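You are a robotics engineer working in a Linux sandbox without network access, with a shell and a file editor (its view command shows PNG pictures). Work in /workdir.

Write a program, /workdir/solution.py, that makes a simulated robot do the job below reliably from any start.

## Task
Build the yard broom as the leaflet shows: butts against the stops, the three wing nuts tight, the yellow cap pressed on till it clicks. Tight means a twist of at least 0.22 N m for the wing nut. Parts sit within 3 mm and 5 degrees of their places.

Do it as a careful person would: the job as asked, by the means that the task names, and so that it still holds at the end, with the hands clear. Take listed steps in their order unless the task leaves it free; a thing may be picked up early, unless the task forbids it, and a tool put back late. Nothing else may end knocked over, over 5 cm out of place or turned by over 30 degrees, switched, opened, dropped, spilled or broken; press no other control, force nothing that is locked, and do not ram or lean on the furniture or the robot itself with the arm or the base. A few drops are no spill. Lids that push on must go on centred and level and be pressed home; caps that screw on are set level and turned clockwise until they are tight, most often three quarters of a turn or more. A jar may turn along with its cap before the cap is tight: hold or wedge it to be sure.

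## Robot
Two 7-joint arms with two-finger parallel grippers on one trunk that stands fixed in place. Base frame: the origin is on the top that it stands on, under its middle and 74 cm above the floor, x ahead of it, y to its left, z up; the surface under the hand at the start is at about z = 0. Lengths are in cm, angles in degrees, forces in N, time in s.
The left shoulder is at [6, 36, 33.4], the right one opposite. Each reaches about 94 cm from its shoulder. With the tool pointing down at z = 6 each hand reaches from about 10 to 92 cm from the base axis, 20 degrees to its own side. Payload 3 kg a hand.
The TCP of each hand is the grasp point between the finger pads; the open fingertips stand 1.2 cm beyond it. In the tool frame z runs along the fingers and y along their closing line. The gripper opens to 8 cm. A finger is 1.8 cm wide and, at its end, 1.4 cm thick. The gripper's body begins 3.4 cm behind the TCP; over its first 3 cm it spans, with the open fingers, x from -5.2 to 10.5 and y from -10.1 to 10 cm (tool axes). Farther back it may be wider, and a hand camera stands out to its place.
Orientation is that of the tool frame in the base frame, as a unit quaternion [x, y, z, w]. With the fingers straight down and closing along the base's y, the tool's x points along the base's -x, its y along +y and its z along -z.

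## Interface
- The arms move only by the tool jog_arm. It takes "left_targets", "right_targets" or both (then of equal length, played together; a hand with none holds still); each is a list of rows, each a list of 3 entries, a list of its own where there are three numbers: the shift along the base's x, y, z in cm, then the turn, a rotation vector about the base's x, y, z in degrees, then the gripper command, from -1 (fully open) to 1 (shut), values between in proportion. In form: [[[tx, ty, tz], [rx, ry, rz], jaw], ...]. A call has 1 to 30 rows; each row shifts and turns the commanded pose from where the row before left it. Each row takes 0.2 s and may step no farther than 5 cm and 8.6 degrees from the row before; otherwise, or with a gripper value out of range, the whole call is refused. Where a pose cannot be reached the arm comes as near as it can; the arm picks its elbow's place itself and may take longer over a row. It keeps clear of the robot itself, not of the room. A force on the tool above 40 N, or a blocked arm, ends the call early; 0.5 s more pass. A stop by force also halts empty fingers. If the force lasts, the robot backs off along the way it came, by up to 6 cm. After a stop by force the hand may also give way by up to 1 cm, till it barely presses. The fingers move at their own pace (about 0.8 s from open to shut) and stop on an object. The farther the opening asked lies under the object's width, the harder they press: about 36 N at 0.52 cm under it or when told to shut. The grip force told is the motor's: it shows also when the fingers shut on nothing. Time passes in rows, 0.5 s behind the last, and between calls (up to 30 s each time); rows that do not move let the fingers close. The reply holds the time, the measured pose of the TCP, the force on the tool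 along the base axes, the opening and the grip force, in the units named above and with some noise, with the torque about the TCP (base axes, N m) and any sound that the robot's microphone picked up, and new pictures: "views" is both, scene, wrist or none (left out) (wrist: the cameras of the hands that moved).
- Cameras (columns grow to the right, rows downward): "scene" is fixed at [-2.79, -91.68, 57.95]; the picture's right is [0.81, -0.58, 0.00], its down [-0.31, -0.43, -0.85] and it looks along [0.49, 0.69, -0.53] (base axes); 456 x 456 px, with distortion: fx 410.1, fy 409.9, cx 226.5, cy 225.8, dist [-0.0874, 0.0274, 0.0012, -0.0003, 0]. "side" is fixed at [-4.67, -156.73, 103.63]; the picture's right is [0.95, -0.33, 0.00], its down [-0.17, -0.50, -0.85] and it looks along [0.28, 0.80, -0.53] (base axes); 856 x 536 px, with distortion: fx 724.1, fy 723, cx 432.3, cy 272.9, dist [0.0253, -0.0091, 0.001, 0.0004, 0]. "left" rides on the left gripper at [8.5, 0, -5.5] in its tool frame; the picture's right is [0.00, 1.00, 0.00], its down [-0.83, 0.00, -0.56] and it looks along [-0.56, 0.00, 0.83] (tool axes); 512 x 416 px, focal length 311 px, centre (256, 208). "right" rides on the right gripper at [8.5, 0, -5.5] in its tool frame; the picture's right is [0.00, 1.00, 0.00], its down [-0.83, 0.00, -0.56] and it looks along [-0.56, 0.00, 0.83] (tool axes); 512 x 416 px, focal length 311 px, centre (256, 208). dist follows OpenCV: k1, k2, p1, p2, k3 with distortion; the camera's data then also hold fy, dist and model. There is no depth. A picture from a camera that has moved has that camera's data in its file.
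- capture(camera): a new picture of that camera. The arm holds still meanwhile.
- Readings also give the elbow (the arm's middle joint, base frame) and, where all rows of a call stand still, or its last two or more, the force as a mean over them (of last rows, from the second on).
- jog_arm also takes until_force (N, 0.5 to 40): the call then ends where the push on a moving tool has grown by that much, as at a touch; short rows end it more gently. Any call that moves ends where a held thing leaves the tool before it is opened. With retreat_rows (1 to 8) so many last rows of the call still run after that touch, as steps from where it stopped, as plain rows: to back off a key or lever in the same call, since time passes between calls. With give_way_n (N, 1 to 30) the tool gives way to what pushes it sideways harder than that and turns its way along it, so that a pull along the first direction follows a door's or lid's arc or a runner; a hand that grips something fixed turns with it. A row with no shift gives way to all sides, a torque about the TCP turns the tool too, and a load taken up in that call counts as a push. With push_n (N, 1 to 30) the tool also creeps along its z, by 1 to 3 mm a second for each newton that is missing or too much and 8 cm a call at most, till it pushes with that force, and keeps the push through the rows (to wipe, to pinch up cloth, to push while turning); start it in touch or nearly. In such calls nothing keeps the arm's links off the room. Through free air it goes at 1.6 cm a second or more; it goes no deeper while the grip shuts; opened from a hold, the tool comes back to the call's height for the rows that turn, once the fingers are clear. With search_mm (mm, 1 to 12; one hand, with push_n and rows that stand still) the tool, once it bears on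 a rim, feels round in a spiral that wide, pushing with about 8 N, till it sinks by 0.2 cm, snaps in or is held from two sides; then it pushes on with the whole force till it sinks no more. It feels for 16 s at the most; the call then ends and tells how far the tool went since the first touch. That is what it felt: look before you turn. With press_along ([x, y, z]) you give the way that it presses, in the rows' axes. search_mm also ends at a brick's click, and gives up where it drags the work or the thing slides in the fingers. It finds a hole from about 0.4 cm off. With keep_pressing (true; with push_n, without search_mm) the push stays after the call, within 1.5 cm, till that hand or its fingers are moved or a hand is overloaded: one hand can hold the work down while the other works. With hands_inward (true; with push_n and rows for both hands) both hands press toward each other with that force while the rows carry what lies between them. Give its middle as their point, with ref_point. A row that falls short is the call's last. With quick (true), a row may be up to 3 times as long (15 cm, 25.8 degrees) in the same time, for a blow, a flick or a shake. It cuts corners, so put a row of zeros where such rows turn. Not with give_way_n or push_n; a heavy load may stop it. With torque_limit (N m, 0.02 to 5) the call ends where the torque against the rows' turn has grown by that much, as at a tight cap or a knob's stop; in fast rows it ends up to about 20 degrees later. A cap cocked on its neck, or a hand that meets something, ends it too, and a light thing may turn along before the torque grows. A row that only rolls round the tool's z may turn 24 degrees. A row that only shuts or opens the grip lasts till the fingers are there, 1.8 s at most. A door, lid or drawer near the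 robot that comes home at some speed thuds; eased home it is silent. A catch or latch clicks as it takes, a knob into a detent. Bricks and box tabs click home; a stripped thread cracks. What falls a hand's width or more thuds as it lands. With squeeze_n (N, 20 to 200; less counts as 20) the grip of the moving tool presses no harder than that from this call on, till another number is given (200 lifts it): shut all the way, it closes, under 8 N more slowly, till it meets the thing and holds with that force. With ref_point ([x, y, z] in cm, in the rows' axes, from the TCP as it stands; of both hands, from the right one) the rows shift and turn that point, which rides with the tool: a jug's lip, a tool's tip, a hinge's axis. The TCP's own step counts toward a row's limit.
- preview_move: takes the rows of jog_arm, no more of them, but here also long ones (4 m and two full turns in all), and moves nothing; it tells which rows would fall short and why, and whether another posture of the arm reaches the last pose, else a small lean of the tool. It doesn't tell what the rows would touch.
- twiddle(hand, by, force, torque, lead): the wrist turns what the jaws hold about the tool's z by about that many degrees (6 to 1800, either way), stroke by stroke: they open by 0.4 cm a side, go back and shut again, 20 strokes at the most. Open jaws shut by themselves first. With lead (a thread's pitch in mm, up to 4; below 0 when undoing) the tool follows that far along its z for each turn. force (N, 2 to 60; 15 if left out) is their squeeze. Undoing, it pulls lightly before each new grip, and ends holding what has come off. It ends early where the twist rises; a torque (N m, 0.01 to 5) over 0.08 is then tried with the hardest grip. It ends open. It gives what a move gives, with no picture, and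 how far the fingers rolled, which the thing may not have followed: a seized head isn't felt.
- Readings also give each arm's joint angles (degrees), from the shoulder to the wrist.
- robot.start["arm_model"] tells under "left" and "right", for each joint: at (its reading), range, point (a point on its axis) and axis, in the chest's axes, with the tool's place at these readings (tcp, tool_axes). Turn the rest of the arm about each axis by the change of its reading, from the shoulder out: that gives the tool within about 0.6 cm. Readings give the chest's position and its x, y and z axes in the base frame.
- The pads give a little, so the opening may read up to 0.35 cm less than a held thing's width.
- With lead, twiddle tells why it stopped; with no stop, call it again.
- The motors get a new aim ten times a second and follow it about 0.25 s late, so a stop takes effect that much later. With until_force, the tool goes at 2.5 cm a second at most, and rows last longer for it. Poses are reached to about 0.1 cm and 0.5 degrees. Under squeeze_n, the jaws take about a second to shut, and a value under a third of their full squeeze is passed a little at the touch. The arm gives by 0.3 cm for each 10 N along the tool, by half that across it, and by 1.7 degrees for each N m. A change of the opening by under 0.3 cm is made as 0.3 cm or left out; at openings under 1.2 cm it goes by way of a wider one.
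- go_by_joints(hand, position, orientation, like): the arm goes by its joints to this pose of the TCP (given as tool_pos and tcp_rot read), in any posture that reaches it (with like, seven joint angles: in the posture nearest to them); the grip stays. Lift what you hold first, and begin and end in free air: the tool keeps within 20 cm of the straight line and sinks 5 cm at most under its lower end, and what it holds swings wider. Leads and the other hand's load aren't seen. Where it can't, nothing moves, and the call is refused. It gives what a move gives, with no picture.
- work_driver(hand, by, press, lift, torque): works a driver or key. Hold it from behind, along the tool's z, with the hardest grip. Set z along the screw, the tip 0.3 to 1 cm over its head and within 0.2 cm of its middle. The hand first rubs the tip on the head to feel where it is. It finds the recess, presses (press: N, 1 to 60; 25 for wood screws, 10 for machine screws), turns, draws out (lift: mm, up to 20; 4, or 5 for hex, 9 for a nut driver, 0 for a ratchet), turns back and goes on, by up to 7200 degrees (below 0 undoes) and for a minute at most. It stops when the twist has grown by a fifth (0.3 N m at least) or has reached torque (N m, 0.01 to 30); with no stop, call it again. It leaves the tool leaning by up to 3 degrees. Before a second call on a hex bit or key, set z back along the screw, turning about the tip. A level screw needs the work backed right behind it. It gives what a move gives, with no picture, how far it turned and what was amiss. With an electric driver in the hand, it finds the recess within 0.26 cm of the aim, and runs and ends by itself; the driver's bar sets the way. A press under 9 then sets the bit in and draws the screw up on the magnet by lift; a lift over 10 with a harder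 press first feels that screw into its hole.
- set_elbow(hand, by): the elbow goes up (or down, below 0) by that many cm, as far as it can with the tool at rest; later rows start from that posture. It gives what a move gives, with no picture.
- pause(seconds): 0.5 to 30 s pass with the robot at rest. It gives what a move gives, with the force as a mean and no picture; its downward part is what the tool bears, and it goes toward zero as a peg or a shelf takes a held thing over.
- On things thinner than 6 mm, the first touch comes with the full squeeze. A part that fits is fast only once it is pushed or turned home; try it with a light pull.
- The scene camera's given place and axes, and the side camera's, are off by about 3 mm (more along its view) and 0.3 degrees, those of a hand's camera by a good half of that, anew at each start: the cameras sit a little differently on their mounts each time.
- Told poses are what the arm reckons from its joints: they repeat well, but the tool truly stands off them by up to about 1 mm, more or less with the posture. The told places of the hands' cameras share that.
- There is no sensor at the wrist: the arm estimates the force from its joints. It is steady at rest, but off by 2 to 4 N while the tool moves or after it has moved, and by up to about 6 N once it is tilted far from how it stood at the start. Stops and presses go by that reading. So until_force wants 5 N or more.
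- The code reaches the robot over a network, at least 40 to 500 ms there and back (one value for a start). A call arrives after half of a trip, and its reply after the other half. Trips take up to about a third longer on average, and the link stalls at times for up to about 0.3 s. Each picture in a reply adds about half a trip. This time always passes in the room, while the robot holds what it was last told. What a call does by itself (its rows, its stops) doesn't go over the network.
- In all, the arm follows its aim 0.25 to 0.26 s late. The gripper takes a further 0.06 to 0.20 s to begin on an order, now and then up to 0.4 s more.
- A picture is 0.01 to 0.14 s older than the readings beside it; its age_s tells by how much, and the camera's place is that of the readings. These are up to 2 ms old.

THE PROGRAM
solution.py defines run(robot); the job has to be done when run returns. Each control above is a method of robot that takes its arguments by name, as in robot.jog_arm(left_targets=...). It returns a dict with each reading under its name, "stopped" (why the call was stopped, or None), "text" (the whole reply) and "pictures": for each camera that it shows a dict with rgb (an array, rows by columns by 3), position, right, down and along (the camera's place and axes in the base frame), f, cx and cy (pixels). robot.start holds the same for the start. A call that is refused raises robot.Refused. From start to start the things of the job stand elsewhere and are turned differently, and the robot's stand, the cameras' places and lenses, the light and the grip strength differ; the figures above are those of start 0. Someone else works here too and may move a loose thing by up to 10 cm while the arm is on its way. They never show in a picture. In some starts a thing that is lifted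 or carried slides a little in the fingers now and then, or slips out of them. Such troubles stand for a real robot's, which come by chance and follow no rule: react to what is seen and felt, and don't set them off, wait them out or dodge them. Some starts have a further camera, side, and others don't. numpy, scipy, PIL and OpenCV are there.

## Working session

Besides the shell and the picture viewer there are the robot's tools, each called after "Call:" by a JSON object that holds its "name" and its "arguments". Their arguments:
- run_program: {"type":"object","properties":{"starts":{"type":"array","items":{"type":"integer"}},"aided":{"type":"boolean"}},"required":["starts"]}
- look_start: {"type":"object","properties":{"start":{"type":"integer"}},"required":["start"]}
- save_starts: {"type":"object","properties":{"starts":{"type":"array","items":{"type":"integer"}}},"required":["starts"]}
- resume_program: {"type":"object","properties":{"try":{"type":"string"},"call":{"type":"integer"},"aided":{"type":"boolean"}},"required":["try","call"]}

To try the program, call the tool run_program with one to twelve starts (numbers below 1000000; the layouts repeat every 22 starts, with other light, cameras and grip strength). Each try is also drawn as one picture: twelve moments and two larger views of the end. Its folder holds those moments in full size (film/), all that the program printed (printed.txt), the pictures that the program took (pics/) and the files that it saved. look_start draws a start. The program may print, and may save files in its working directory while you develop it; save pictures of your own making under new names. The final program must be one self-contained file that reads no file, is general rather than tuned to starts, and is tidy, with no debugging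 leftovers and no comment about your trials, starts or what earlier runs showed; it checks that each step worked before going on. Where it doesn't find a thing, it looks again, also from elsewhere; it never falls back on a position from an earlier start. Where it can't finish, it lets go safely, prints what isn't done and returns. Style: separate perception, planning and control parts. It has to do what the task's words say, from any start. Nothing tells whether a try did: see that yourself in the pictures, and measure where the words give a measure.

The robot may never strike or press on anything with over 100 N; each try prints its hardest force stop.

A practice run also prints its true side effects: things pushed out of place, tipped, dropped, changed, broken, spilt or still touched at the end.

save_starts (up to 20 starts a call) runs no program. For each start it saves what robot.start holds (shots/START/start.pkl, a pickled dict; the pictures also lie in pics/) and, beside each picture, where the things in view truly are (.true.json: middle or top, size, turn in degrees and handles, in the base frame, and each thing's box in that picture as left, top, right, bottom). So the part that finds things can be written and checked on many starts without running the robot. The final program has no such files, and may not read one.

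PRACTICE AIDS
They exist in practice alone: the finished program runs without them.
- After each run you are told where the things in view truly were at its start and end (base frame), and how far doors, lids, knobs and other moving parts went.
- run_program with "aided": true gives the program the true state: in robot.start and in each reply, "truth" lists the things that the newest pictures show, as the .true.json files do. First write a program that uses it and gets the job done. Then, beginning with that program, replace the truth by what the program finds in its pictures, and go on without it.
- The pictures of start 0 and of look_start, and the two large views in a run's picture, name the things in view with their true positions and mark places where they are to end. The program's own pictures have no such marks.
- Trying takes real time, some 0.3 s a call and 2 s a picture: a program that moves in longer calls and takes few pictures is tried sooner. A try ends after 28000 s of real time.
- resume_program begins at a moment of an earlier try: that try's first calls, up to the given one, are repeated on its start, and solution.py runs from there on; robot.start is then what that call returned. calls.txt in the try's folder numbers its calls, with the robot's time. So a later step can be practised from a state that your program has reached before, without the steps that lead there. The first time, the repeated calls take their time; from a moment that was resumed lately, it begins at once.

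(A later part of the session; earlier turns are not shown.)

```bash
cd /workdir && cat src/p00*.py src/p10*.py
```

```text
"""Build the yard broom of the leaflet with two arms and their hand cameras.

Lengths are in cm, angles in degrees, forces in N. The file has five parts: the
shapes of the things, perception, planning, control, and the steps of the job.
"""
import contextlib
import copy
import functools
import itertools
from collections import namedtuple

import cv2
import numpy as np
from scipy import ndimage
from scipy.spatial.transform import Rotation

EX, EY, EZ = np.eye(3)


class Trouble(Exception):
    """A step did not work out; the message tells what was seen or felt."""


class NoWay(Trouble):
    """A hand cannot get to where it was sent, and has not set out."""


def unit(v):
    v = np.asarray(v, float)
    return v / np.maximum(np.linalg.norm(v, axis=-1, keepdims=True), 1e-12)


def wrap(angle, period=360.0):
    return (angle + period / 2) % period - period / 2


def heading(v):
    return float(np.degrees(np.arctan2(v[1], v[0])))


def level(yaw):
    """The level unit vector with this heading."""
    return np.array([np.cos(np.radians(yaw)), np.sin(np.radians(yaw)), 0.0])


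def turn(vector):
    """Rotation matrix of a rotation vector in degrees."""
    return cv2.Rodrigues(np.radians(np.asarray(vector, float)))[0]


def turn_vector(matrix):
    return np.degrees(Rotation.from_matrix(matrix).as_rotvec())


class Pose:
    """A rigid motion: rotation matrix R, then shift p."""

    def __init__(self, p=(0, 0, 0), R=None):
        self.p = np.array(p, float)
        self.R = np.eye(3) if R is None else np.array(R, float)

    @staticmethod
    def flat(x, y, z, yaw):
        return Pose((x, y, z), turn(yaw * EZ))

    @property
    def yaw(self):
        return heading(self.R[:, 0])

    def __call__(self, points):
        return np.asarray(points, float) @ self.R.T + self.p

    def __matmul__(self, other):
        return Pose(self(other.p), self.R @ other.R)

    def inv(self):
        return Pose(-self.R.T @ self.p, self.R.T)

    def shifted(self, shift):
        return Pose(self.p + shift, self.R)

    def varied(self, change):
        """The pose after a shift change[:3] and a turn change[3:], both in its own axes."""
        return self @ Pose(change[:3], turn(change[3:6]))


def tool_pose(p, yaw=0.0, pitch=0.0, roll=0.0):
    """Fingers down, the camera looking along yaw; pitch > 0 points the fingers that way too."""
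    return Pose(p, turn(yaw * EZ) @ turn(-pitch * EY) @ turn(roll * EX) @ np.diag([-1.0, 1.0, -1.0]))


# ======================================================================================
# Shapes of the things. Each is a function of the eye's place, in the thing's own axes,
# and lists the edges that show from there. The named cue is stronger on an edge's left.
# ======================================================================================

Edge = namedtuple("Edge", "points tangents cue")

# Shell and cover: origin on the underside, x toward the handle.
OUTLINE = np.array([(-7.4, -12), (0.95, -12), (7.4, -2.33), (7.4, 2.33), (0.95, 12), (-7.4, 12)])
STUDS = np.array([(-3.915, 10.61, 0), (-3.915, -10.61, 0), (4.195, 0, 0)])
SHELL_FLOOR, STUD_TOP, STUD_RADIUS, HOLE_RADIUS = 0.6, 4.8, 0.3, 0.35
FAN_CENTRE, FAN_STEP, STOP_RADIUS, STOP_THICK, STOP_TOP = 52.9, 2.37, 53.28, 0.53, 2.19
COVER_THICK, KNOB_X, KNOB_WIDTH, KNOB_TOP = 0.6, -3.915, 2.0, 2.2
# Clamp bar: origin on its top face, y along it. The tray's origin is its middle, x toward the bar.
BAR_HALF, BAR_THICK, BAR_ON_TRAY = (1.3, 11.8), 0.3, (2.94, 0.0, 2.3)
TRAY_HALF, TRAY_TOP = (4.8, 13.5), 0.8
WASHERS_ON_TRAY = [(-2.7, y, 1.9) for y in (1.5, 6.5, 11.5)]
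WASHER_RADIUS, WASHER_THICK = 1.08, 0.2
# Bundle, handle, grip and cap: x along the axis, from the butt, the thick end or the mouth.
BUNDLE_LENGTH, BUTT_RADIUS, TIP_RADIUS, TIE, TIE_RADIUS = 35.0, 0.9, 1.5, (9.5, 11.3), 1.1
HANDLE_LENGTH, HANDLE_STEP, HANDLE_RADIUS, SPIGOT_RADIUS, HANDLE_HOLE = 33.0, 20.0, 1.2, 1.0, 3.1
GRIP_LENGTH, GRIP_RADIUS = 11.0, 1.47
CAP_BODY, CAP_LENGTH, CAP_RADIUS, CAP_DEPTH = 2.3, 4.3, 1.4, 2.0
# Wing nut: origin on its underside, z along the thread, the wings along x.
BOSS_RADIUS, BOSS_HEIGHT, WING_HALF = 0.7, 0.9, 0.14
WING = np.array([(0.7, 0.3), (1.12, 0.5), (1.7, 1.3), (1.65, 1.7), (1.45, 1.9), (1.2, 1.88), (0.87, 1.74),
                 (0.56, 0.9)])
# The leaflet's board: origin at the middle of its foot, x away from the reader.
LEAFLET_HALF, LEAFLET_LEAN = 21.0, 58.0


def line(a, b, count, cue, margin=0.07):
    a, b = np.array(a, float), np.array(b, float)
    share = np.linspace(margin, 1 - margin, count)[:, None]
    return Edge(a + share * (b - a), np.tile(unit(b - a), (count, 1)), cue)


def arc(centre, radius, count, cue, start=0.0, end=360.0, e1=EX, e2=EY):
    angle = np.radians(start + (np.arange(count) + 0.5) / count * (end - start))[:, None]
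    spoke = np.cos(angle) * e1 + np.sin(angle) * e2
    tangent = np.sign(end - start) * (np.cos(angle) * e2 - np.sin(angle) * e1)
    return Edge(np.asarray(centre) + radius * spoke, tangent, cue)


def polygon(corners, z, spacing, cue):
    """The sides of a level polygon whose corners run anticlockwise."""
    return [line((*a, z), (*b, z), max(3, int(np.linalg.norm(b - a) / spacing)), cue)
            for a, b in zip(corners, np.roll(corners, -1, axis=0))]


def rectangle(half_x, half_y, centre=(0, 0)):
    return np.array([(-1, -1), (1, -1), (1, 1), (-1, 1)]) * (half_x, half_y) + centre


def eye_axes(a, axis, eye):
    """Across the axis: the direction to the eye, the one at right angles, and the distance."""
    toward = eye - a - axis * ((eye - a) @ axis)
    return unit(toward), np.cross(axis, unit(toward)), np.linalg.norm(toward)


def flanks(a, b, radius_a, radius_b, eye, count, cue):
    """The two outlines of a round rod from a to b."""
    a, b = np.array(a, float), np.array(b, float)
    near, side, distance = eye_axes(a, unit(b - a), eye)
    lean = min(radius_a / max(distance, 1e-6), 0.95)
    right, left = (lean * near + sign * np.sqrt(1 - lean ** 2) * side for sign in (1, -1))
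    return [line(a + radius_a * right, b + radius_b * right, count, cue),
            line(b + radius_b * left, a + radius_a * left, count, cue)]


def rod_end(centre, outward, radius, eye, count, cue, spread=60.0):
    """The part of a rod's end that stands against the background."""
    centre = np.array(centre, float)
    near, side, _ = eye_axes(centre, outward, eye)
    if (eye - centre) @ outward > 0:
        return arc(centre, radius, count, cue, -spread, spread, -near, -side)
    return arc(centre, radius, count, cue, spread, -spread, near, side)


def stud_edges(eye, foot):
    edges = []
    for stud in STUDS:
        edges += flanks(stud + foot * EZ, stud + (STUD_TOP - 0.1) * EZ, STUD_RADIUS, STUD_RADIUS,
                        eye, 5, "any")
        edges.append(arc(stud + STUD_TOP * EZ, 0.2, 8, "any"))
    return edges


def stud_shape(eye):
    """The end of one stud, from its top: its grey is warmer than the blue of the cover."""
    return (flanks(-1.1 * EZ, -0.1 * EZ, STUD_RADIUS, STUD_RADIUS, eye, 5, "warm")
            + [rod_end(-0.1 * EZ, EZ, STUD_RADIUS, eye, 12, "warm", 85)])


def ring_shape(eye):
    """The rim of a washer that lies on the cover."""
    return [arc((0, 0, 0), WASHER_RADIUS, 36, "blue", 360, 0)]


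def shell_shape(eye):
    edges = polygon(OUTLINE, SHELL_FLOOR, 0.6, "blue")
    for radius in (STOP_RADIUS, STOP_RADIUS - STOP_THICK):
        edges.append(arc((FAN_CENTRE, 0, STOP_TOP), radius, 24, "any", 171, 189))
    for y in (-1.67, -1.29, 1.29, 1.67):
        edges.append(line((1.25, y, 1.88), (7.17, y, 1.88), 8, "any"))
    return edges + stud_edges(eye, 3.0)


def cover_shape(eye):
    holes = [arc(stud + COVER_THICK * EZ, HOLE_RADIUS, 12, "dark") for stud in STUDS]
    return polygon(OUTLINE, COVER_THICK, 0.6, "blue") + holes


def bar_shape(eye):
    holes = [arc((0, stud[1], 0), HOLE_RADIUS, 16, "any") for stud in STUDS[:2]]
    return polygon(rectangle(*BAR_HALF), 0.0, 0.35, "any") + holes


def tray_shape(eye):
    """The three sides that the bar does not hide, and the bar."""
    sides = polygon(rectangle(*TRAY_HALF), TRAY_TOP, 0.4, "warm")
    return sides[:1] + sides[2:] + polygon(rectangle(*BAR_HALF, BAR_ON_TRAY[:2]), BAR_ON_TRAY[2], 0.8, "any")


def washer_shape(eye):
    return [arc(-0.05 * EZ, WASHER_RADIUS, 36, "any"), arc((0, 0, 0), 0.33, 16, "any")]


def bundle_shape(eye):
    """From close by, the stripes of the sticks drown all but the tie. Its ends are less exact than the butt."""
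    start, end = TIE[0] * EX, TIE[1] * EX
    close = np.hypot(eye[1], eye[2]) < 8.0
    tie = (flanks(start, end, TIE_RADIUS, TIE_RADIUS, eye, 12 if close else 4, "green")
           + [rod_end(centre, outward, 1.0, eye, 12 if close else 3, "green", 45)
              for centre, outward in ((start, -EX), (end, EX))])
    if close:
        return tie
    return (tie + flanks((0, 0, 0), start, BUTT_RADIUS, BUTT_RADIUS, eye, 16, "warm")
            + flanks(end, BUNDLE_LENGTH * EX, BUTT_RADIUS, TIP_RADIUS - 0.05, eye, 30, "warm")
            + [rod_end((0, 0, 0), -EX, BUTT_RADIUS, eye, 20, "warm")])


def handle_shape(eye):
    step, end = HANDLE_STEP * EX, HANDLE_LENGTH * EX
    return (flanks((0, 0, 0), step, HANDLE_RADIUS, HANDLE_RADIUS, eye, 36, "warm")
            + flanks(step, end, SPIGOT_RADIUS, SPIGOT_RADIUS, eye, 24, "warm")
            + [rod_end((0, 0, 0), -EX, HANDLE_RADIUS, eye, 8, "warm"),
               rod_end(end, EX, SPIGOT_RADIUS, eye, 8, "warm"),
               arc((HANDLE_HOLE, 0, HANDLE_RADIUS - 0.02), HOLE_RADIUS, 20, "dark")])


def spigot_shape(eye):
    """The end of the handle, which the grip leaves bare."""
    start, end = (HANDLE_LENGTH - CAP_DEPTH + 0.2) * EX, HANDLE_LENGTH * EX
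    return flanks(start, end, SPIGOT_RADIUS, SPIGOT_RADIUS, eye, 14, "warm") + [rod_end(end, EX, SPIGOT_RADIUS, eye, 14, "warm")]


def grip_shape(eye):
    end = GRIP_LENGTH * EX
    return (flanks((0, 0, 0), end, GRIP_RADIUS, GRIP_RADIUS, eye, 24, "dark")
            + [rod_end((0, 0, 0), -EX, GRIP_RADIUS, eye, 12, "dark", 70),
               rod_end(end, EX, GRIP_RADIUS, eye, 12, "dark", 70)])


def cap_shape(eye):
    end = CAP_BODY * EX
    shoulder = rod_end(end, EX, CAP_RADIUS, eye, 12, "yellow", 85)
    beside_loop = np.r_[0:4, 8:12]
    return (flanks((0, 0, 0), end, CAP_RADIUS, CAP_RADIUS, eye, 10, "yellow")
            + [rod_end((0, 0, 0), -EX, CAP_RADIUS, eye, 16, "yellow", 75),
               Edge(shoulder.points[beside_loop], shoulder.tangents[beside_loop], "yellow")])


def nut_shape(eye):
    top = BOSS_HEIGHT * EZ
    edges = flanks((0, 0, 0), top, BOSS_RADIUS, BOSS_RADIUS, eye, 4, "any")
    edges.append(rod_end((0, 0, 0), -EZ, BOSS_RADIUS, eye, 8, "any"))
    if unit(eye)[2] > 0.4:
        edges += [arc(top, BOSS_RADIUS, 20, "any"), arc(top, 0.36, 12, "any")]
    else:
        edges.append(rod_end(top, EZ, BOSS_RADIUS, eye, 6, "any", 45))
    for side in (1, -1):
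        for (xa, za), (xb, zb) in zip(WING, WING[1:]):
            count = max(1, int(np.hypot(xb - xa, zb - za) / 0.16))
            rim_shows = unit(eye) @ unit((side * (zb - za), 0, xa - xb)) > 0.45
            for y in (WING_HALF, -WING_HALF) if rim_shows else (np.copysign(WING_HALF, eye[1]),):
                edges.append(line((side * xa, y, za), (side * xb, y, zb), count, "any", 0.5 / count))
    return edges


def leaflet_shape(eye):
    foot, up = LEAFLET_HALF * EY, 12.0 * (turn(-LEAFLET_LEAN * EY) @ EX)
    return [line(foot, -foot, 40, "light"), line(-foot, up - foot, 14, "light"),
            line(up + foot, foot, 14, "light")]


def pads_shape(opening):
    """The black finger pads as the hand's own camera sees them, in the tool's axes."""
    sides = [((0.85, 0.1, 0.942), (0.85, 0.8, 0.942), 8), ((0.896, 0.94, 0.8), (0.896, 0.94, -0.45), 14),
             ((0.55, 0.842, -0.56), (-0.65, 0.842, -0.56), 10),
             ((-0.85, 0.75, -0.592), (-0.85, 0.15, -0.592), 8), ((-0.85, 0.006, -0.5), (-0.85, 0.006, -0.05), 6)]
    out, mirror = opening / 2 * EY, np.array([1, -1, 1])
    return ([line(b + out, a + out, count, "dark") for a, b, count in sides]
            + [line((a + out) * mirror, (b + out) * mirror, count, "dark") for a, b, count in sides])
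```

```bash
cd /workdir && cat src/p20*.py
```

```text
# ======================================================================================
# Perception
# ======================================================================================

CAMERA_MOUNT = Pose((8.5, 0, -5.5), turn(-34.2 * EY) @ turn(90 * EZ))

Fit = namedtuple("Fit", "pose share seen")


class Camera:
    """What is known of one hand camera: how it sits off its told place, and its colour cast."""

    def __init__(self):
        self.offset = Pose()
        self.gains = np.ones(3, np.float32)


class View:
    """One picture of a hand camera, with the poses of the camera and of its tool."""

    def __init__(self, picture, camera, opening):
        u, _, vt = np.linalg.svd(np.column_stack([picture[k] for k in ("right", "down", "along")]))
        told = Pose(picture["position"], u @ vt)
        self.tool = told @ CAMERA_MOUNT.inv()
        self.eye = told @ camera.offset
        self.rgb = np.asarray(picture["rgb"], np.float32) * camera.gains
        self.focal = picture["f"]
        self.centre = np.array([picture["cx"], picture["cy"]]) - 0.5
        self.opening = opening
        self.clear = np.ones(self.rgb.shape[:2], np.uint8)
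        self._cues = {}
        self._hide_fingers()

    def _hide_fingers(self):
        rings = [(1.0, 0.95, -0.06, 1.5), (-0.65, 1.0, -0.06, 1.6), (-0.65, 1.0, 0.7, 1.6), (-4.0, 1.3, 0.2, 3.0)]
        for side in (1, -1):
            for pair in (rings[:2], rings[2:]):
                self.hide(self.tool([(sx * half, side * (self.opening / 2 + y), z)
                                     for z, half, *ys in pair for y in ys for sx in (1, -1)]))

    def outline(self, corners):
        """The pixels that the convex body with these corners covers."""
        hull = cv2.convexHull(np.clip(self.project(corners) * 8, -30000, 30000).astype(np.int32))
        return cv2.fillConvexPoly(np.zeros_like(self.clear), hull, 1, shift=3)

    def hide(self, corners):
        """Leave out of account whatever lies behind the body with these corners."""
        self.clear &= 1 - cv2.dilate(self.outline(corners), np.ones((5, 5)))

    def project(self, points):
        local = (np.asarray(points, float) - self.eye.p) @ self.eye.R
        return local[..., :2] / np.maximum(local[..., 2:], 0.05) * self.focal + self.centre

    def on_level(self, pixels, z):
        """Where the rays of these pixels meet the height z."""
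        flat = (np.asarray(pixels, float) - self.centre) / self.focal
        rays = np.concatenate([flat, np.ones_like(flat[..., :1])], -1) @ self.eye.R.T
        return self.eye.p + rays * (z - self.eye.p[2]) / np.minimum(rays[..., 2:], -1e-3)

    def sample(self, image, pixels, mode=cv2.INTER_LINEAR):
        shape = pixels.shape[:-1]
        flat = np.clip(pixels, -1e4, 1e4).astype(np.float32).reshape(-1, 2)
        grid = np.concatenate([flat, np.zeros((-len(flat) % 1024, 2), np.float32)]).reshape(-1, 1024, 2)
        values = cv2.remap(image, grid, None, mode, borderMode=cv2.BORDER_REPLICATE)
        return values.reshape(-1, *image.shape[2:])[:len(flat)].reshape(*shape, *image.shape[2:])

    def shows(self, pixels, border=3):
        far = np.array(self.clear.shape[::-1]) - 1 - border
        inside = np.all((pixels >= border) & (pixels <= far), axis=-1)
        return inside & (self.sample(self.clear, pixels, cv2.INTER_NEAREST) > 0)

    def cue(self, name):
        """The picture as one number a pixel (three for "any") that marks a kind of surface."""
        if name not in self._cues:
            red, green, blue = np.moveaxis(self.rgb, -1, 0)
            self._cues[name] = np.ascontiguousarray({
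                "any": lambda: self.rgb * 0.58,
                "light": lambda: self.rgb.mean(-1),
                "dark": lambda: -self.rgb.mean(-1),
                "blue": lambda: blue - red,
                "warm": lambda: 90 * np.log((red + 20) / (blue + 20)),
                "green": lambda: 1.5 * green - red - 0.5 * blue,
                "yellow": lambda: (red + green) / 2 - blue,
            }[name](), np.float32)
        return self._cues[name]

    def mask(self, colour):
        """The pixels that have the colour of a kind of thing."""
        if "mask " + colour not in self._cues:
            red, green, blue = np.moveaxis(np.log(cv2.GaussianBlur(self.rgb, (0, 0), 0.8) + 6), -1, 0)
            self._cues["mask " + colour] = (self.clear & {
                "blue": lambda: blue - red > 0.5,
                "green": lambda: (green - red > 0.15) & (green - blue > 0.3),
                "yellow": lambda: (green - blue > 0.72) & (red - green < 0.33) & (red - green > -0.1),
                "warm": lambda: (red - blue > 0.17) & (red - green > 0.02),
                "brown": lambda: (red - blue > 0.42) & (red - green > 0.23),
                "plain": lambda: red - blue < 0.17,
                "pale": lambda: (np.abs(red - blue) < 0.17) & (green > np.median(green) + 0.2),
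                "black": lambda: (np.abs(red - blue) < 0.5) & (green < np.percentile(green, 70) - 0.75),
            }[colour]()).astype(np.uint8)
        return self._cues["mask " + colour]


def gather(edges):
    """One array each for the points, the tangents and the cues of a list of edges."""
    return (np.vstack([e.points for e in edges]), np.vstack([e.tangents for e in edges]),
            np.concatenate([[e.cue] * len(e.points) for e in edges]))


def image_normals(view, points, tangents):
    """The pixels of edge points, and the unit normals there that point to the cue's side."""
    pixels = view.project(points)
    along = unit(view.project(points + 0.01 * tangents) - pixels)
    return pixels, along[..., ::-1] * (1, -1)


def edge_offsets(view, pixels, normals, cue, reach):
    """How far along its normal each point's edge lies in the picture, and how strong it is."""
    steps = np.arange(-reach - 2.0, reach + 2.01, 0.5)
    spots = (pixels[:, None, None] + steps[:, None, None] * normals[:, None, None]
             + np.array([-1.0, 0, 1])[:, None] * (normals[:, ::-1] * (1, -1))[:, None, None])
    profile = view.sample(view.cue(cue), spots, cv2.INTER_CUBIC).mean(2)
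    slope = 2 * ndimage.gaussian_filter1d(profile, 1.5, axis=1, order=1)
    if slope.ndim == 3:
        slope = np.linalg.norm(slope, axis=-1)
    before, here, after = slope[:, :-2], slope[:, 1:-1], slope[:, 2:]
    peaks = np.where((here >= before) & (here > after), here, 0) * np.exp(-0.7 * (steps[1:-1] / reach) ** 2)
    row, best = np.arange(len(pixels)), np.argmax(peaks, 1)
    before, here, after = before[row, best], here[row, best], after[row, best]
    fine = 0.25 * (before - after) / np.minimum(before - 2 * here + after, -1e-6)
    return steps[best + 1] + np.clip(fine, -0.5, 0.5), np.where(peaks[row, best] > 0, here, 0)


def match_edges(shape, pose, view, reach):
    """Per edge point that shows: its offset, its strength, and the offset's gain per change of pose."""
    points, tangents, cues = gather(shape(pose.inv()(view.eye.p)))
    pixels, normals = image_normals(view, pose(points), tangents @ pose.R.T)
    keep = view.shows(pixels)
    points, cues, pixels, normals = points[keep], cues[keep], pixels[keep], normals[keep]
    offsets, strengths = np.zeros((2, len(points)))
    for cue in set(cues):
        mine = cues == cue
        offsets[mine], strengths[mine] = edge_offsets(view, pixels[mine], normals[mine], cue, reach)
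    local = (pose(points) - view.eye.p) @ view.eye.R
    slant = -np.sum(normals * local[:, :2], 1) / local[:, 2]
    per_shift = (np.column_stack([normals, slant]) * view.focal / local[:, 2:]) @ view.eye.R.T @ pose.R
    return offsets, strengths, np.hstack([per_shift, np.radians(np.cross(points, per_shift))])


def fit_pose(shape, guess, views, slack, reaches=(8, 5, 3, 2, 1.5), axes=None):
    """Move a shape from a guessed pose till its edges lie on those of the pictures.

    slack tells how far it may stray along and about the x, y and z of axes (its own, if
    none are given). The fit also tells how many edge points show and what share was met.
    """
    axes = guess if axes is None else axes
    held = axes.inv() @ guess
    lever = np.cross(np.eye(3), held.p).T * np.pi / 180
    basis = np.block([[held.R.T, held.R.T @ lever], [np.zeros((3, 3)), held.R.T]]) * np.asarray(slack, float)
    state, pose = np.zeros(6), guess
    for reach in reaches:
        offsets, strengths, gains = map(np.concatenate, zip(*(match_edges(shape, pose, v, reach) for v in views)))
        if len(offsets) < 8:
            return Fit(pose, 0.0, len(offsets))
        trust, gains, step = np.clip((strengths - 1.5) / 4, 0, 1), gains @ basis, np.zeros(6)
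        for scale in reach * np.array([1.0, 0.6, 0.4, 0.3, 0.25, 0.25]):
            weights = trust / (1 + ((offsets - gains @ step) / scale) ** 2) ** 2
            step = np.linalg.solve(gains.T * weights @ gains + np.eye(6), gains.T @ (weights * offsets) - state)
        state += step
        pose = axes.varied(state * slack) @ held
    met = (np.abs(offsets - gains @ step) < 1.0) & (strengths > 2.5)
    return Fit(pose, float(met.mean()), len(offsets))


def edge_scores(shape, pose, view, shifts, blur):
    """How well a shape's edges are met (0 to 1) for each of many small shifts of one pose."""
    points, tangents, cues = gather(shape(pose.inv()(view.eye.p)))
    pixels, normals = image_normals(view, pose(points), tangents @ pose.R.T)
    pixels = view.project(pose(points) + np.asarray(shifts)[:, None])
    votes = np.zeros(pixels.shape[:2])
    for cue in set(cues):
        mine = cues == cue
        slopes = view.sample(gradient(view, "light" if cue == "any" else cue, blur), pixels[:, mine])
        across = np.sum(slopes * normals[mine], -1) / np.sqrt(np.sum(slopes ** 2, -1) + (5.0 / blur) ** 2)
        votes[:, mine] = 1.5 * across ** 2 - 0.5 if cue == "any" else across * np.abs(across)
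    shown = view.shows(pixels)
    return (votes * shown).sum(1) / np.maximum(shown.sum(1), 0.6 * len(points))


def gradient(view, cue, blur):
    key = f"slope {cue} {blur}"
    if key not in view._cues:
        smooth = cv2.GaussianBlur(view.cue(cue), (0, 0), blur)
        view._cues[key] = np.dstack([cv2.Scharr(smooth, -1, 1, 0), cv2.Scharr(smooth, -1, 0, 1)]) / 32
    return view._cues[key]


def level_shifts(span, step):
    ticks = np.arange(-int(span / step), int(span / step) + 1) * step
    return np.array([(x, y, 0) for x in ticks for y in ticks])


def search_pose(shape, poses, views, shifts, blur=1.5, keep=1):
    """The best few of all these poses under all these shifts."""
    found = []
    for pose in poses:
        scores = sum(edge_scores(shape, pose, view, shifts, blur) for view in views)
        found.append((scores.max(), pose.shifted(shifts[np.argmax(scores)])))
    return [pose for _, pose in sorted(found, key=lambda item: -item[0])[:keep]]


def best_fit(shape, guesses, views, slack, **options):
    return max((fit_pose(shape, guess, views, slack, **options) for guess in guesses), key=lambda fit: fit.share)


def calibrate(camera, pictures, opening):
    """Take a camera's colour cast from the grey table, and its place from the finger pads."""
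    camera.offset, camera.gains = Pose(), np.ones(3, np.float32)
    views = [View(picture, camera, opening) for picture in pictures]
    pixels = np.vstack([view.rgb[view.clear > 0][::7] for view in views]) + 1
    tint = np.median(pixels / pixels.mean(1, keepdims=True), axis=0)
    camera.gains = (1 / tint).astype(np.float32)
    for view in views:
        view.eye = Pose()
        view.clear[:] = 1
    pads = lambda eye: pads_shape(opening)
    shifts, fits = level_shifts(0.64, 0.04), []
    for depth in (-0.5, -0.25, 0.0, 0.25, 0.5):
        tool, = search_pose(pads, [CAMERA_MOUNT.inv().shifted(depth * EZ)], views, shifts, 2.5)
        fits.append(fit_pose(pads, tool, views, (0.3, 0.3, 0.3, 0, 0, 0.2), (6, 4, 3, 2, 1.5, 1.5), Pose(tool.p)))
    best = max(fits, key=lambda fit: fit.share)
    if best.share > 0.5:
        camera.offset = CAMERA_MOUNT.inv() @ best.pose.inv()
    return best.share
```

```bash
cd /workdir && cat src/p30*.py
```

```text
TABLE = np.array([(-6.0, -85.0), (84.0, 100.0)])
ON_TABLE, IN_BROOM = (1.0, 1.0, 0.02, 0.0, 0.0, 4.0), (1.0, 1.0, 0.2, 0.7, 0.7, 4.0)
FINE = (4, 3, 2, 1.5)
BUNDLE_REST = Pose(BUTT_RADIUS * EZ, turn(-1.0 * EY))


class TopView:
    """Pictures laid together as if seen from straight above, true at the height z."""

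    def __init__(self, views, z, step=0.4):
        corners = np.vstack([view.on_level([(0, 0), (511, 0), (0, 415), (511, 415)], 0.0) for view in views])
        low, high = np.clip([corners[:, :2].min(0), corners[:, :2].max(0)], *TABLE)
        xs, ys = (np.arange(a, b + 2 * step, step) for a, b in zip(low, high))
        self.views, self.step = views, step
        self.points = np.stack(np.meshgrid(xs, ys, [z]), -1)[:, :, 0]
        self.pixels = [view.project(self.points) for view in views]
        self.shown = np.array([view.shows(pixels) for view, pixels in zip(views, self.pixels)])

    def mean(self, image_of):
        """Per cell, the mean over the views that show it; zero where none does."""
        values = [view.sample(np.float32(image_of(view)), pixels) for view, pixels in zip(self.views, self.pixels)]
        return np.float32((values * self.shown).sum(0) / np.maximum(self.shown.sum(0), 1))

    def evidence(self, colour):
        return self.mean(lambda view: 2.0 * view.mask(colour) - 1)

    def peaks(self, scores, least, apart, most=16):
        """The cells with the highest scores, best first, none closer to another than apart."""
        scores, found = scores.copy(), []
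        while scores.max() > least and len(found) < most:
            cell = np.unravel_index(np.argmax(scores), scores.shape)
            found.append(cell)
            scores[np.linalg.norm(self.points - self.points[cell], axis=-1) < apart] = -1
        return found

    def matches(self, stencil, yaws, least, apart):
        """Poses where a stencil fits. It lists (colour, polygon of that colour, polygon of its surround)."""
        size = int(max(np.linalg.norm(outer, axis=1).max() for _, _, outer in stencil) / self.step) + 1
        maps = [self.evidence(colour) for colour, _, _ in stencil]
        best, best_yaw = np.full((2, *maps[0].shape), -1.0)
        for yaw in yaws:
            scores, to_cells = 0, turn(yaw * EZ)[:2, :2].T / self.step
            for evidence, (_, *polygons) in zip(maps, stencil):
                inner, outer = (cv2.fillPoly(np.zeros((2 * size + 1, 2 * size + 1), np.float32),
                                             [np.int32(16 * (corners @ to_cells + size))], 1.0, shift=4)
                                for corners in polygons)
                ring = outer * (1 - inner)
                kernel = (inner / inner.sum() - ring / ring.sum()) / (2 * len(stencil))
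                scores = scores + cv2.filter2D(evidence, -1, kernel, borderType=cv2.BORDER_CONSTANT)
            best_yaw[scores > best] = yaw
            best = np.maximum(best, scores)
        return [Pose(self.points[cell], turn(best_yaw[cell] * EZ)) for cell in self.peaks(best, least, apart)]


def good(fits, share):
    """The poses of the fits that meet this share of their edges, best first."""
    return [fit.pose for fit in sorted(fits, key=lambda fit: -fit.share) if fit.share > share]


def half_turned(pose, length=0.0):
    """The pose end for end, of a thing that reaches this far along its x."""
    return pose @ Pose.flat(length, 0, 0, 180)


def standing(point, yaw=0.0):
    """The pose of a grip or cap that stands on its mouth."""
    return Pose(point, turn(yaw * EZ) @ turn(-90 * EY))


def lying_nut(middle, yaw, roll=0.0):
    """The pose of a nut on its side, with its thread along yaw."""
    return Pose(middle, turn(yaw * EZ) @ turn(90 * EY) @ turn((90 + roll) * EZ)) @ Pose(-0.95 * EZ)


def share_of(colour, points, views):
    """The share of these points that the views show in this colour."""
    votes = np.concatenate([view.sample(view.mask(colour), view.project(points))[view.shows(view.project(points))]
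                            for view in views])
    return float(votes.mean()) if len(votes) else 0.0


def has_ribs(pose, views):
    """Tell a shell from a cover by how much the picture varies where the ribs are."""
    spots = pose([(x, side * y, 1.2) for x in np.arange(-6.6, -1, 0.4) for y in np.arange(6.6, 9, 0.1)
                  for side in (1, -1)])
    slopes = [0.0]
    for view in views:
        pixels = view.project(spots)
        slope = np.linalg.norm(view.sample(gradient(view, "light", 1.0), pixels), axis=-1)
        slopes.extend((slope / (view.sample(view.cue("light"), pixels) + 1))[view.shows(pixels)])
    return np.median(slopes) > 0.021


def find_plates(views, ribbed):
    stencil = [("blue", OUTLINE * 0.97, OUTLINE * (1.3, 1.2))]
    fits = [fit_pose(shell_shape if ribbed else cover_shape, guess.shifted(-SHELL_FLOOR * EZ), views, ON_TABLE)
            for guess in TopView(views, SHELL_FLOOR).matches(stencil, range(0, 360, 6), 0.5, 14)]
    return [pose for pose in good(fits, 0.3) if has_ribs(pose, views) == ribbed]


def find_shells(views):
    return find_plates(views, True)


def find_covers(views):
    return find_plates(views, False)


def find_trays(views):
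    """The tray shows as the strip of light wood beside the bar."""
    stencil = [("warm", rectangle(3.0, 13.3), rectangle(4.8, 15.0))]
    fits = [best_fit(tray_shape, [pose @ Pose((1.6, 0, -TRAY_TOP)) for pose in (strip, half_turned(strip))],
                     views, ON_TABLE)
            for strip in TopView(views, TRAY_TOP).matches(stencil, range(0, 180, 4), 0.45, 10)[:5]]
    wood = np.array([(x, y, TRAY_TOP) for x in (-4.3, -0.5, 0.5) for y in range(-12, 13)])
    return [pose for pose in good(fits, 0.4)
            if share_of("warm", pose(wood), views) - share_of("brown", pose(wood), views) > 0.45][:1]


def find_bars(views):
    """The bar shows as a strip that lacks the colour of the tray, or is lighter than the table."""
    fits = []
    for colour, z in (("plain", BAR_ON_TRAY[2]), ("pale", BAR_THICK)):
        stencil = [(colour, rectangle(1.1, 11.6), rectangle(2.6, 13.0))]
        fits += [fit_pose(bar_shape, guess, views, (1, 1, 0.3, 0, 0, 4))
                 for guess in TopView(views, z).matches(stencil, range(0, 180, 3), 0.35, 8)[:4]]
    return good(fits, 0.65)[:1]


def find_bundles(views):
    tie = np.mean(TIE)
    body = np.array([(0, -0.8), (11, -0.8), (35, -1.3), (35, 1.3), (11, 0.8), (0, 0.8)]) - (tie, 0)
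    stencil = [("green", rectangle(0.7, 0.8), rectangle(2.0, 1.0)),
               ("warm", body, rectangle(19.0, 2.0, (BUNDLE_LENGTH / 2 - tie, 0)))]
    rest = Pose((-tie, 0, -1.4)) @ BUNDLE_REST
    return good([fit_pose(bundle_shape, guess @ rest, views, (1.0, 0.5, 0.02, 0, 0, 2.0))
                 for guess in TopView(views, 1.4).matches(stencil, range(0, 360, 3), 0.5, 2.0)], 0.35)


def find_handles(views):
    stencil = [("brown", rectangle(16.3, 0.9), rectangle(18.0, 2.6))]
    guesses = [guess @ Pose(-HANDLE_LENGTH / 2 * EX)
               for guess in TopView(views, HANDLE_RADIUS).matches(stencil, range(0, 180, 3), 0.4, 6)[:4]]
    return good([best_fit(handle_shape, (guess, half_turned(guess, HANDLE_LENGTH)), views, ON_TABLE)
                 for guess in guesses], 0.52)[:1]


def find_grips(views):
    """A standing grip is dark at every height over one spot; a lying one is a dark strip."""
    layers = [TopView(views, z) for z in (GRIP_RADIUS, 4.0, 6.5, 9.5)]
    top, dark = layers[0], sum(layer.evidence("black") for layer in layers) / len(layers)
    fits = [fit_pose(grip_shape, standing(top.points[cell] * (1, 1, 0)), views, (0.02, 1, 1, 0, 0, 0))
            for cell in top.peaks(cv2.blur(dark, (5, 5)) - cv2.blur(dark, (17, 17)), 0.4, 3.0, 10)]
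    stencil = [("black", rectangle(5.3, 1.2), rectangle(7.0, 3.0))]
    fits += [fit_pose(grip_shape, guess @ Pose(-GRIP_LENGTH / 2 * EX), views, ON_TABLE)
             for guess in top.matches(stencil, range(0, 180, 6), 0.5, 6)[:6]]
    core = [(x, y, z) for x in range(1, 11) for y, z in ((0, 0), (0.8, 0), (-0.8, 0), (0, 0.8), (0, -0.8))]
    return [pose for pose in good(fits, 0.55) if share_of("black", pose(core), views) > 0.8][:1]


def cap_overlap(pose, views):
    """How well a cap's body is filled with yellow, less the yellow that even its loop leaves out."""
    body = np.vstack([arc(x * EX, CAP_RADIUS, 16, "", e1=EY, e2=EZ).points for x in (0, CAP_BODY)])
    loop = np.vstack([arc(3.3 * EX, 1.0, 12, "", e2=across).points for across in (EY, EZ)])
    scores = []
    for view in views:
        if view.shows(view.project(pose(body))).all():
            inside, allowed, near = (view.outline(pose(points)) for points in (body, loop, body * 3 - (2.3, 0, 0)))
            yellow = view.mask("yellow")
            scores.append(((yellow & inside).sum() - (yellow & near & ~(inside | allowed)).sum()) / inside.sum())
    return np.mean(scores) if scores else 0.0


def find_caps(views):
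    top, fits = TopView(views, CAP_RADIUS, 0.25), []
    for cell in top.peaks(cv2.blur(top.evidence("yellow"), (9, 9)), 0.3, 5.0, 4):
        middle = top.points[cell]
        tries = [fit_pose(cap_shape, standing(middle * (1, 1, 0)), views, (0.02, 0.5, 0.5, 0, 0, 0))]
        tries += [fit_pose(cap_shape, Pose(middle, turn(yaw * EZ)) @ Pose(-1.4 * EX), views, (0.5, 0.5, 0.02, 0, 0, 15))
                  for yaw in range(0, 360, 30)]
        fits.append(max(tries, key=lambda fit: fit.share + 3 * cap_overlap(fit.pose, views)))
    return good(fits, 0.5)[:1]


def specks(view):
    """How much a picture varies both ways, round each pixel that has no colour."""
    shade = cv2.GaussianBlur(np.log(view.cue("light") + 15), (0, 0), 1.0)
    across, down = cv2.Scharr(shade, -1, 1, 0) / 32, cv2.Scharr(shade, -1, 0, 1) / 32
    coloured = view.mask("blue") | view.mask("green") | view.mask("yellow")
    grey = cv2.erode(view.clear & ~coloured, np.ones((5, 5))) * cv2.dilate(view.mask("plain"), np.ones((3, 3)))
    spread = 0.8 * view.focal / view.eye.p[2]
    a, b, c = (cv2.GaussianBlur(product * grey, (0, 0), spread) for product in (across ** 2, across * down, down ** 2))
    return np.sqrt(np.maximum((a + c) / 2 - np.hypot((a - c) / 2, b), 0) * spread / 6)


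def find_specks(views, vacant):
    """Spots where small metal parts may lie, the likeliest first; vacant tells which points count."""
    top = TopView(views, 1.0, 0.3)
    scores = top.mean(specks)
    likely = scores > 0.012
    scores[likely] *= vacant(top.points[likely])
    scores *= scores >= cv2.dilate(scores, np.ones((7, 7)))
    return [top.points[cell] for cell in top.peaks(scores, 0.012, 2.5, 8)]


def likeness(shape, fit, core, views):
    """A fit of a metal part, its share weighed by how well the edges' directions agree and its core is grey."""
    agreement = np.mean([edge_scores(shape, fit.pose, view, [(0, 0, 0)], 1.5)[0] for view in views])
    return fit._replace(share=(fit.share + agreement) / 2 * share_of("plain", fit.pose(core), views))


def fit_nut(spot, floor, views):
    """The best fit of a nut that stands or lies near this spot, on a floor of this height."""
    upright = [Pose.flat(*spot[:2], floor, yaw) for yaw in range(0, 180, 6)]
    lying = [lying_nut((*spot[:2], floor + BOSS_RADIUS), yaw, roll) for yaw in range(0, 360, 15) for roll in (-16, 0, 16)]
    core = [(side * x, y, z) for side in (1, -1) for x, y, z in
            ((0.35, 0.35, 0.85), (0.35, -0.35, 0.85), (0.9, 0, 0.8), (1.1, 0, 1.1), (1.3, 0, 1.4), (1.3, 0, 1.7))]
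    return max((likeness(nut_shape, fit_pose(nut_shape, guess, views, slack, FINE), core, views)
                for poses, slack in ((upright, (0.2, 0.2, 0.02, 0, 0, 6)), (lying, (0.2, 0.05, 0.2, 2, 6, 8)))
                for guess in search_pose(nut_shape, poses, views, level_shifts(1.4, 0.1), keep=4)),
               key=lambda fit: fit.share)


def fit_washer(spot, floor, views):
    """The best fit of a washer near this spot, on a floor of this height or on a rest of the tray."""
    poses = [Pose((*spot[:2], z)) for z in (floor + WASHER_THICK, WASHERS_ON_TRAY[0][2])]
    fit = best_fit(washer_shape, search_pose(washer_shape, poses, views, level_shifts(1.4, 0.1)), views,
                   (0.3, 0.3, 0.02, 0, 0, 0), reaches=FINE)
    return likeness(washer_shape, fit, arc((0, 0, 0), 0.75, 12, "").points, views)


def fit_from_above(shape, point, view):
    """The best fit of a small round shape near this point."""
    guesses = search_pose(shape, [Pose(point)], [view], level_shifts(0.8, 0.05), 2.0)
    return best_fit(shape, guesses, [view], (0.2, 0.2, 0.3, 0, 0, 0), reaches=FINE)


def butt_gap(pose, view):
    """How far a bundle lies from this pose against the stop; None if it does not show in that groove."""
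    gaps = np.arange(-2.0, 5.0, 0.05)
    ridge = pose([[(x, y, 0.8) for y in (-0.3, 0, 0.3)] for x in gaps])
    wood = view.sample(np.float32(view.mask("warm")), view.project(ridge)).mean(1)
    butt = gaps[np.argmax(np.cumsum((wood - 0.5)[::-1])[::-1])]
    fit = fit_pose(bundle_shape, pose @ Pose(butt * EX), [view], (0.2, 0.3, 0.05, 0, 0.2, 1), (6, 4, 3, 2, 1.5))
    gap, aside, _ = pose.inv()(fit.pose.p)
    return gap if fit.share > 0.3 and abs(aside) < 0.4 and -0.3 < gap < 4.0 else None


def fit_spigot(handle, view):
    """The best fit of the handle, which can have swung about its stud, to a view of its end."""
    guesses = search_pose(spigot_shape, [handle], [view], level_shifts(1.5, 0.05) @ handle.R.T * (1, 1, 0), 2.0)
    end = fit_pose(spigot_shape, guesses[0], [view], (0.3, 0.3, 0.15, 0, 0, 0), (9, 6, 4, 3, 2, 1.5))
    tip, along = end.pose(HANDLE_LENGTH * EX), unit(end.pose(HANDLE_LENGTH * EX) - handle.p)
    return end._replace(pose=Pose(tip, turn(np.degrees(np.cross(handle.R[:, 0], along))) @ handle.R) @ Pose(-HANDLE_LENGTH * EX))


def wing_yaw(point, view):
    """The heading of the wings of a nut that stands at this point."""
    guesses = search_pose(nut_shape, [Pose(point, turn(yaw * EZ)) for yaw in range(0, 180, 4)], [view],
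                          level_shifts(0.1, 0.1), keep=3)
    return best_fit(nut_shape, guesses, [view], (0.1, 0.1, 0.1, 0, 0, 4), reaches=FINE).pose.yaw


def find_leaflets(views):
    """The leaflet stands beyond the parts: first the line of its foot, then its place along that."""
    top = TopView(views, 0.0)
    feet = top.matches([("pale", rectangle(1.0, 15.0, (1.0, 0)), rectangle(2.0, 15.0))], range(-20, 21, 2), 0.25, 12)
    fits = []
    for foot in [foot for foot in feet if foot.p[0] > 45][:3]:
        foot = fit_pose(leaflet_shape, foot, views, (1, 0, 0, 0, 0, 3)).pose
        foot, = search_pose(leaflet_shape, [foot], views, np.outer(np.arange(-25, 25, 0.2), foot.R[:, 1]), 2.0)
        fits.append(fit_pose(leaflet_shape, foot, views, ON_TABLE))
    return good(fits, 0.35)[:1]


def find_wall(views, beyond):
    """The y at which the table ends on the left: where the pictures grow lighter all along x."""
    top = TopView(views, 0.0)
    rise = top.mean(lambda view: np.roll(view.cue("light"), -4, 1) / (np.roll(view.cue("light"), 4, 1) + 1) - 1)
    xs, ys = top.points[0, :, 0], top.points[:, 0, 1]
    rise = np.abs(np.median(rise[:, (xs > 25) & (xs < 75)], axis=1)) * (ys > beyond)
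    return ys[np.argmax(rise)] - 1.5 if rise.max() > 0.08 else beyond + 6.0
```

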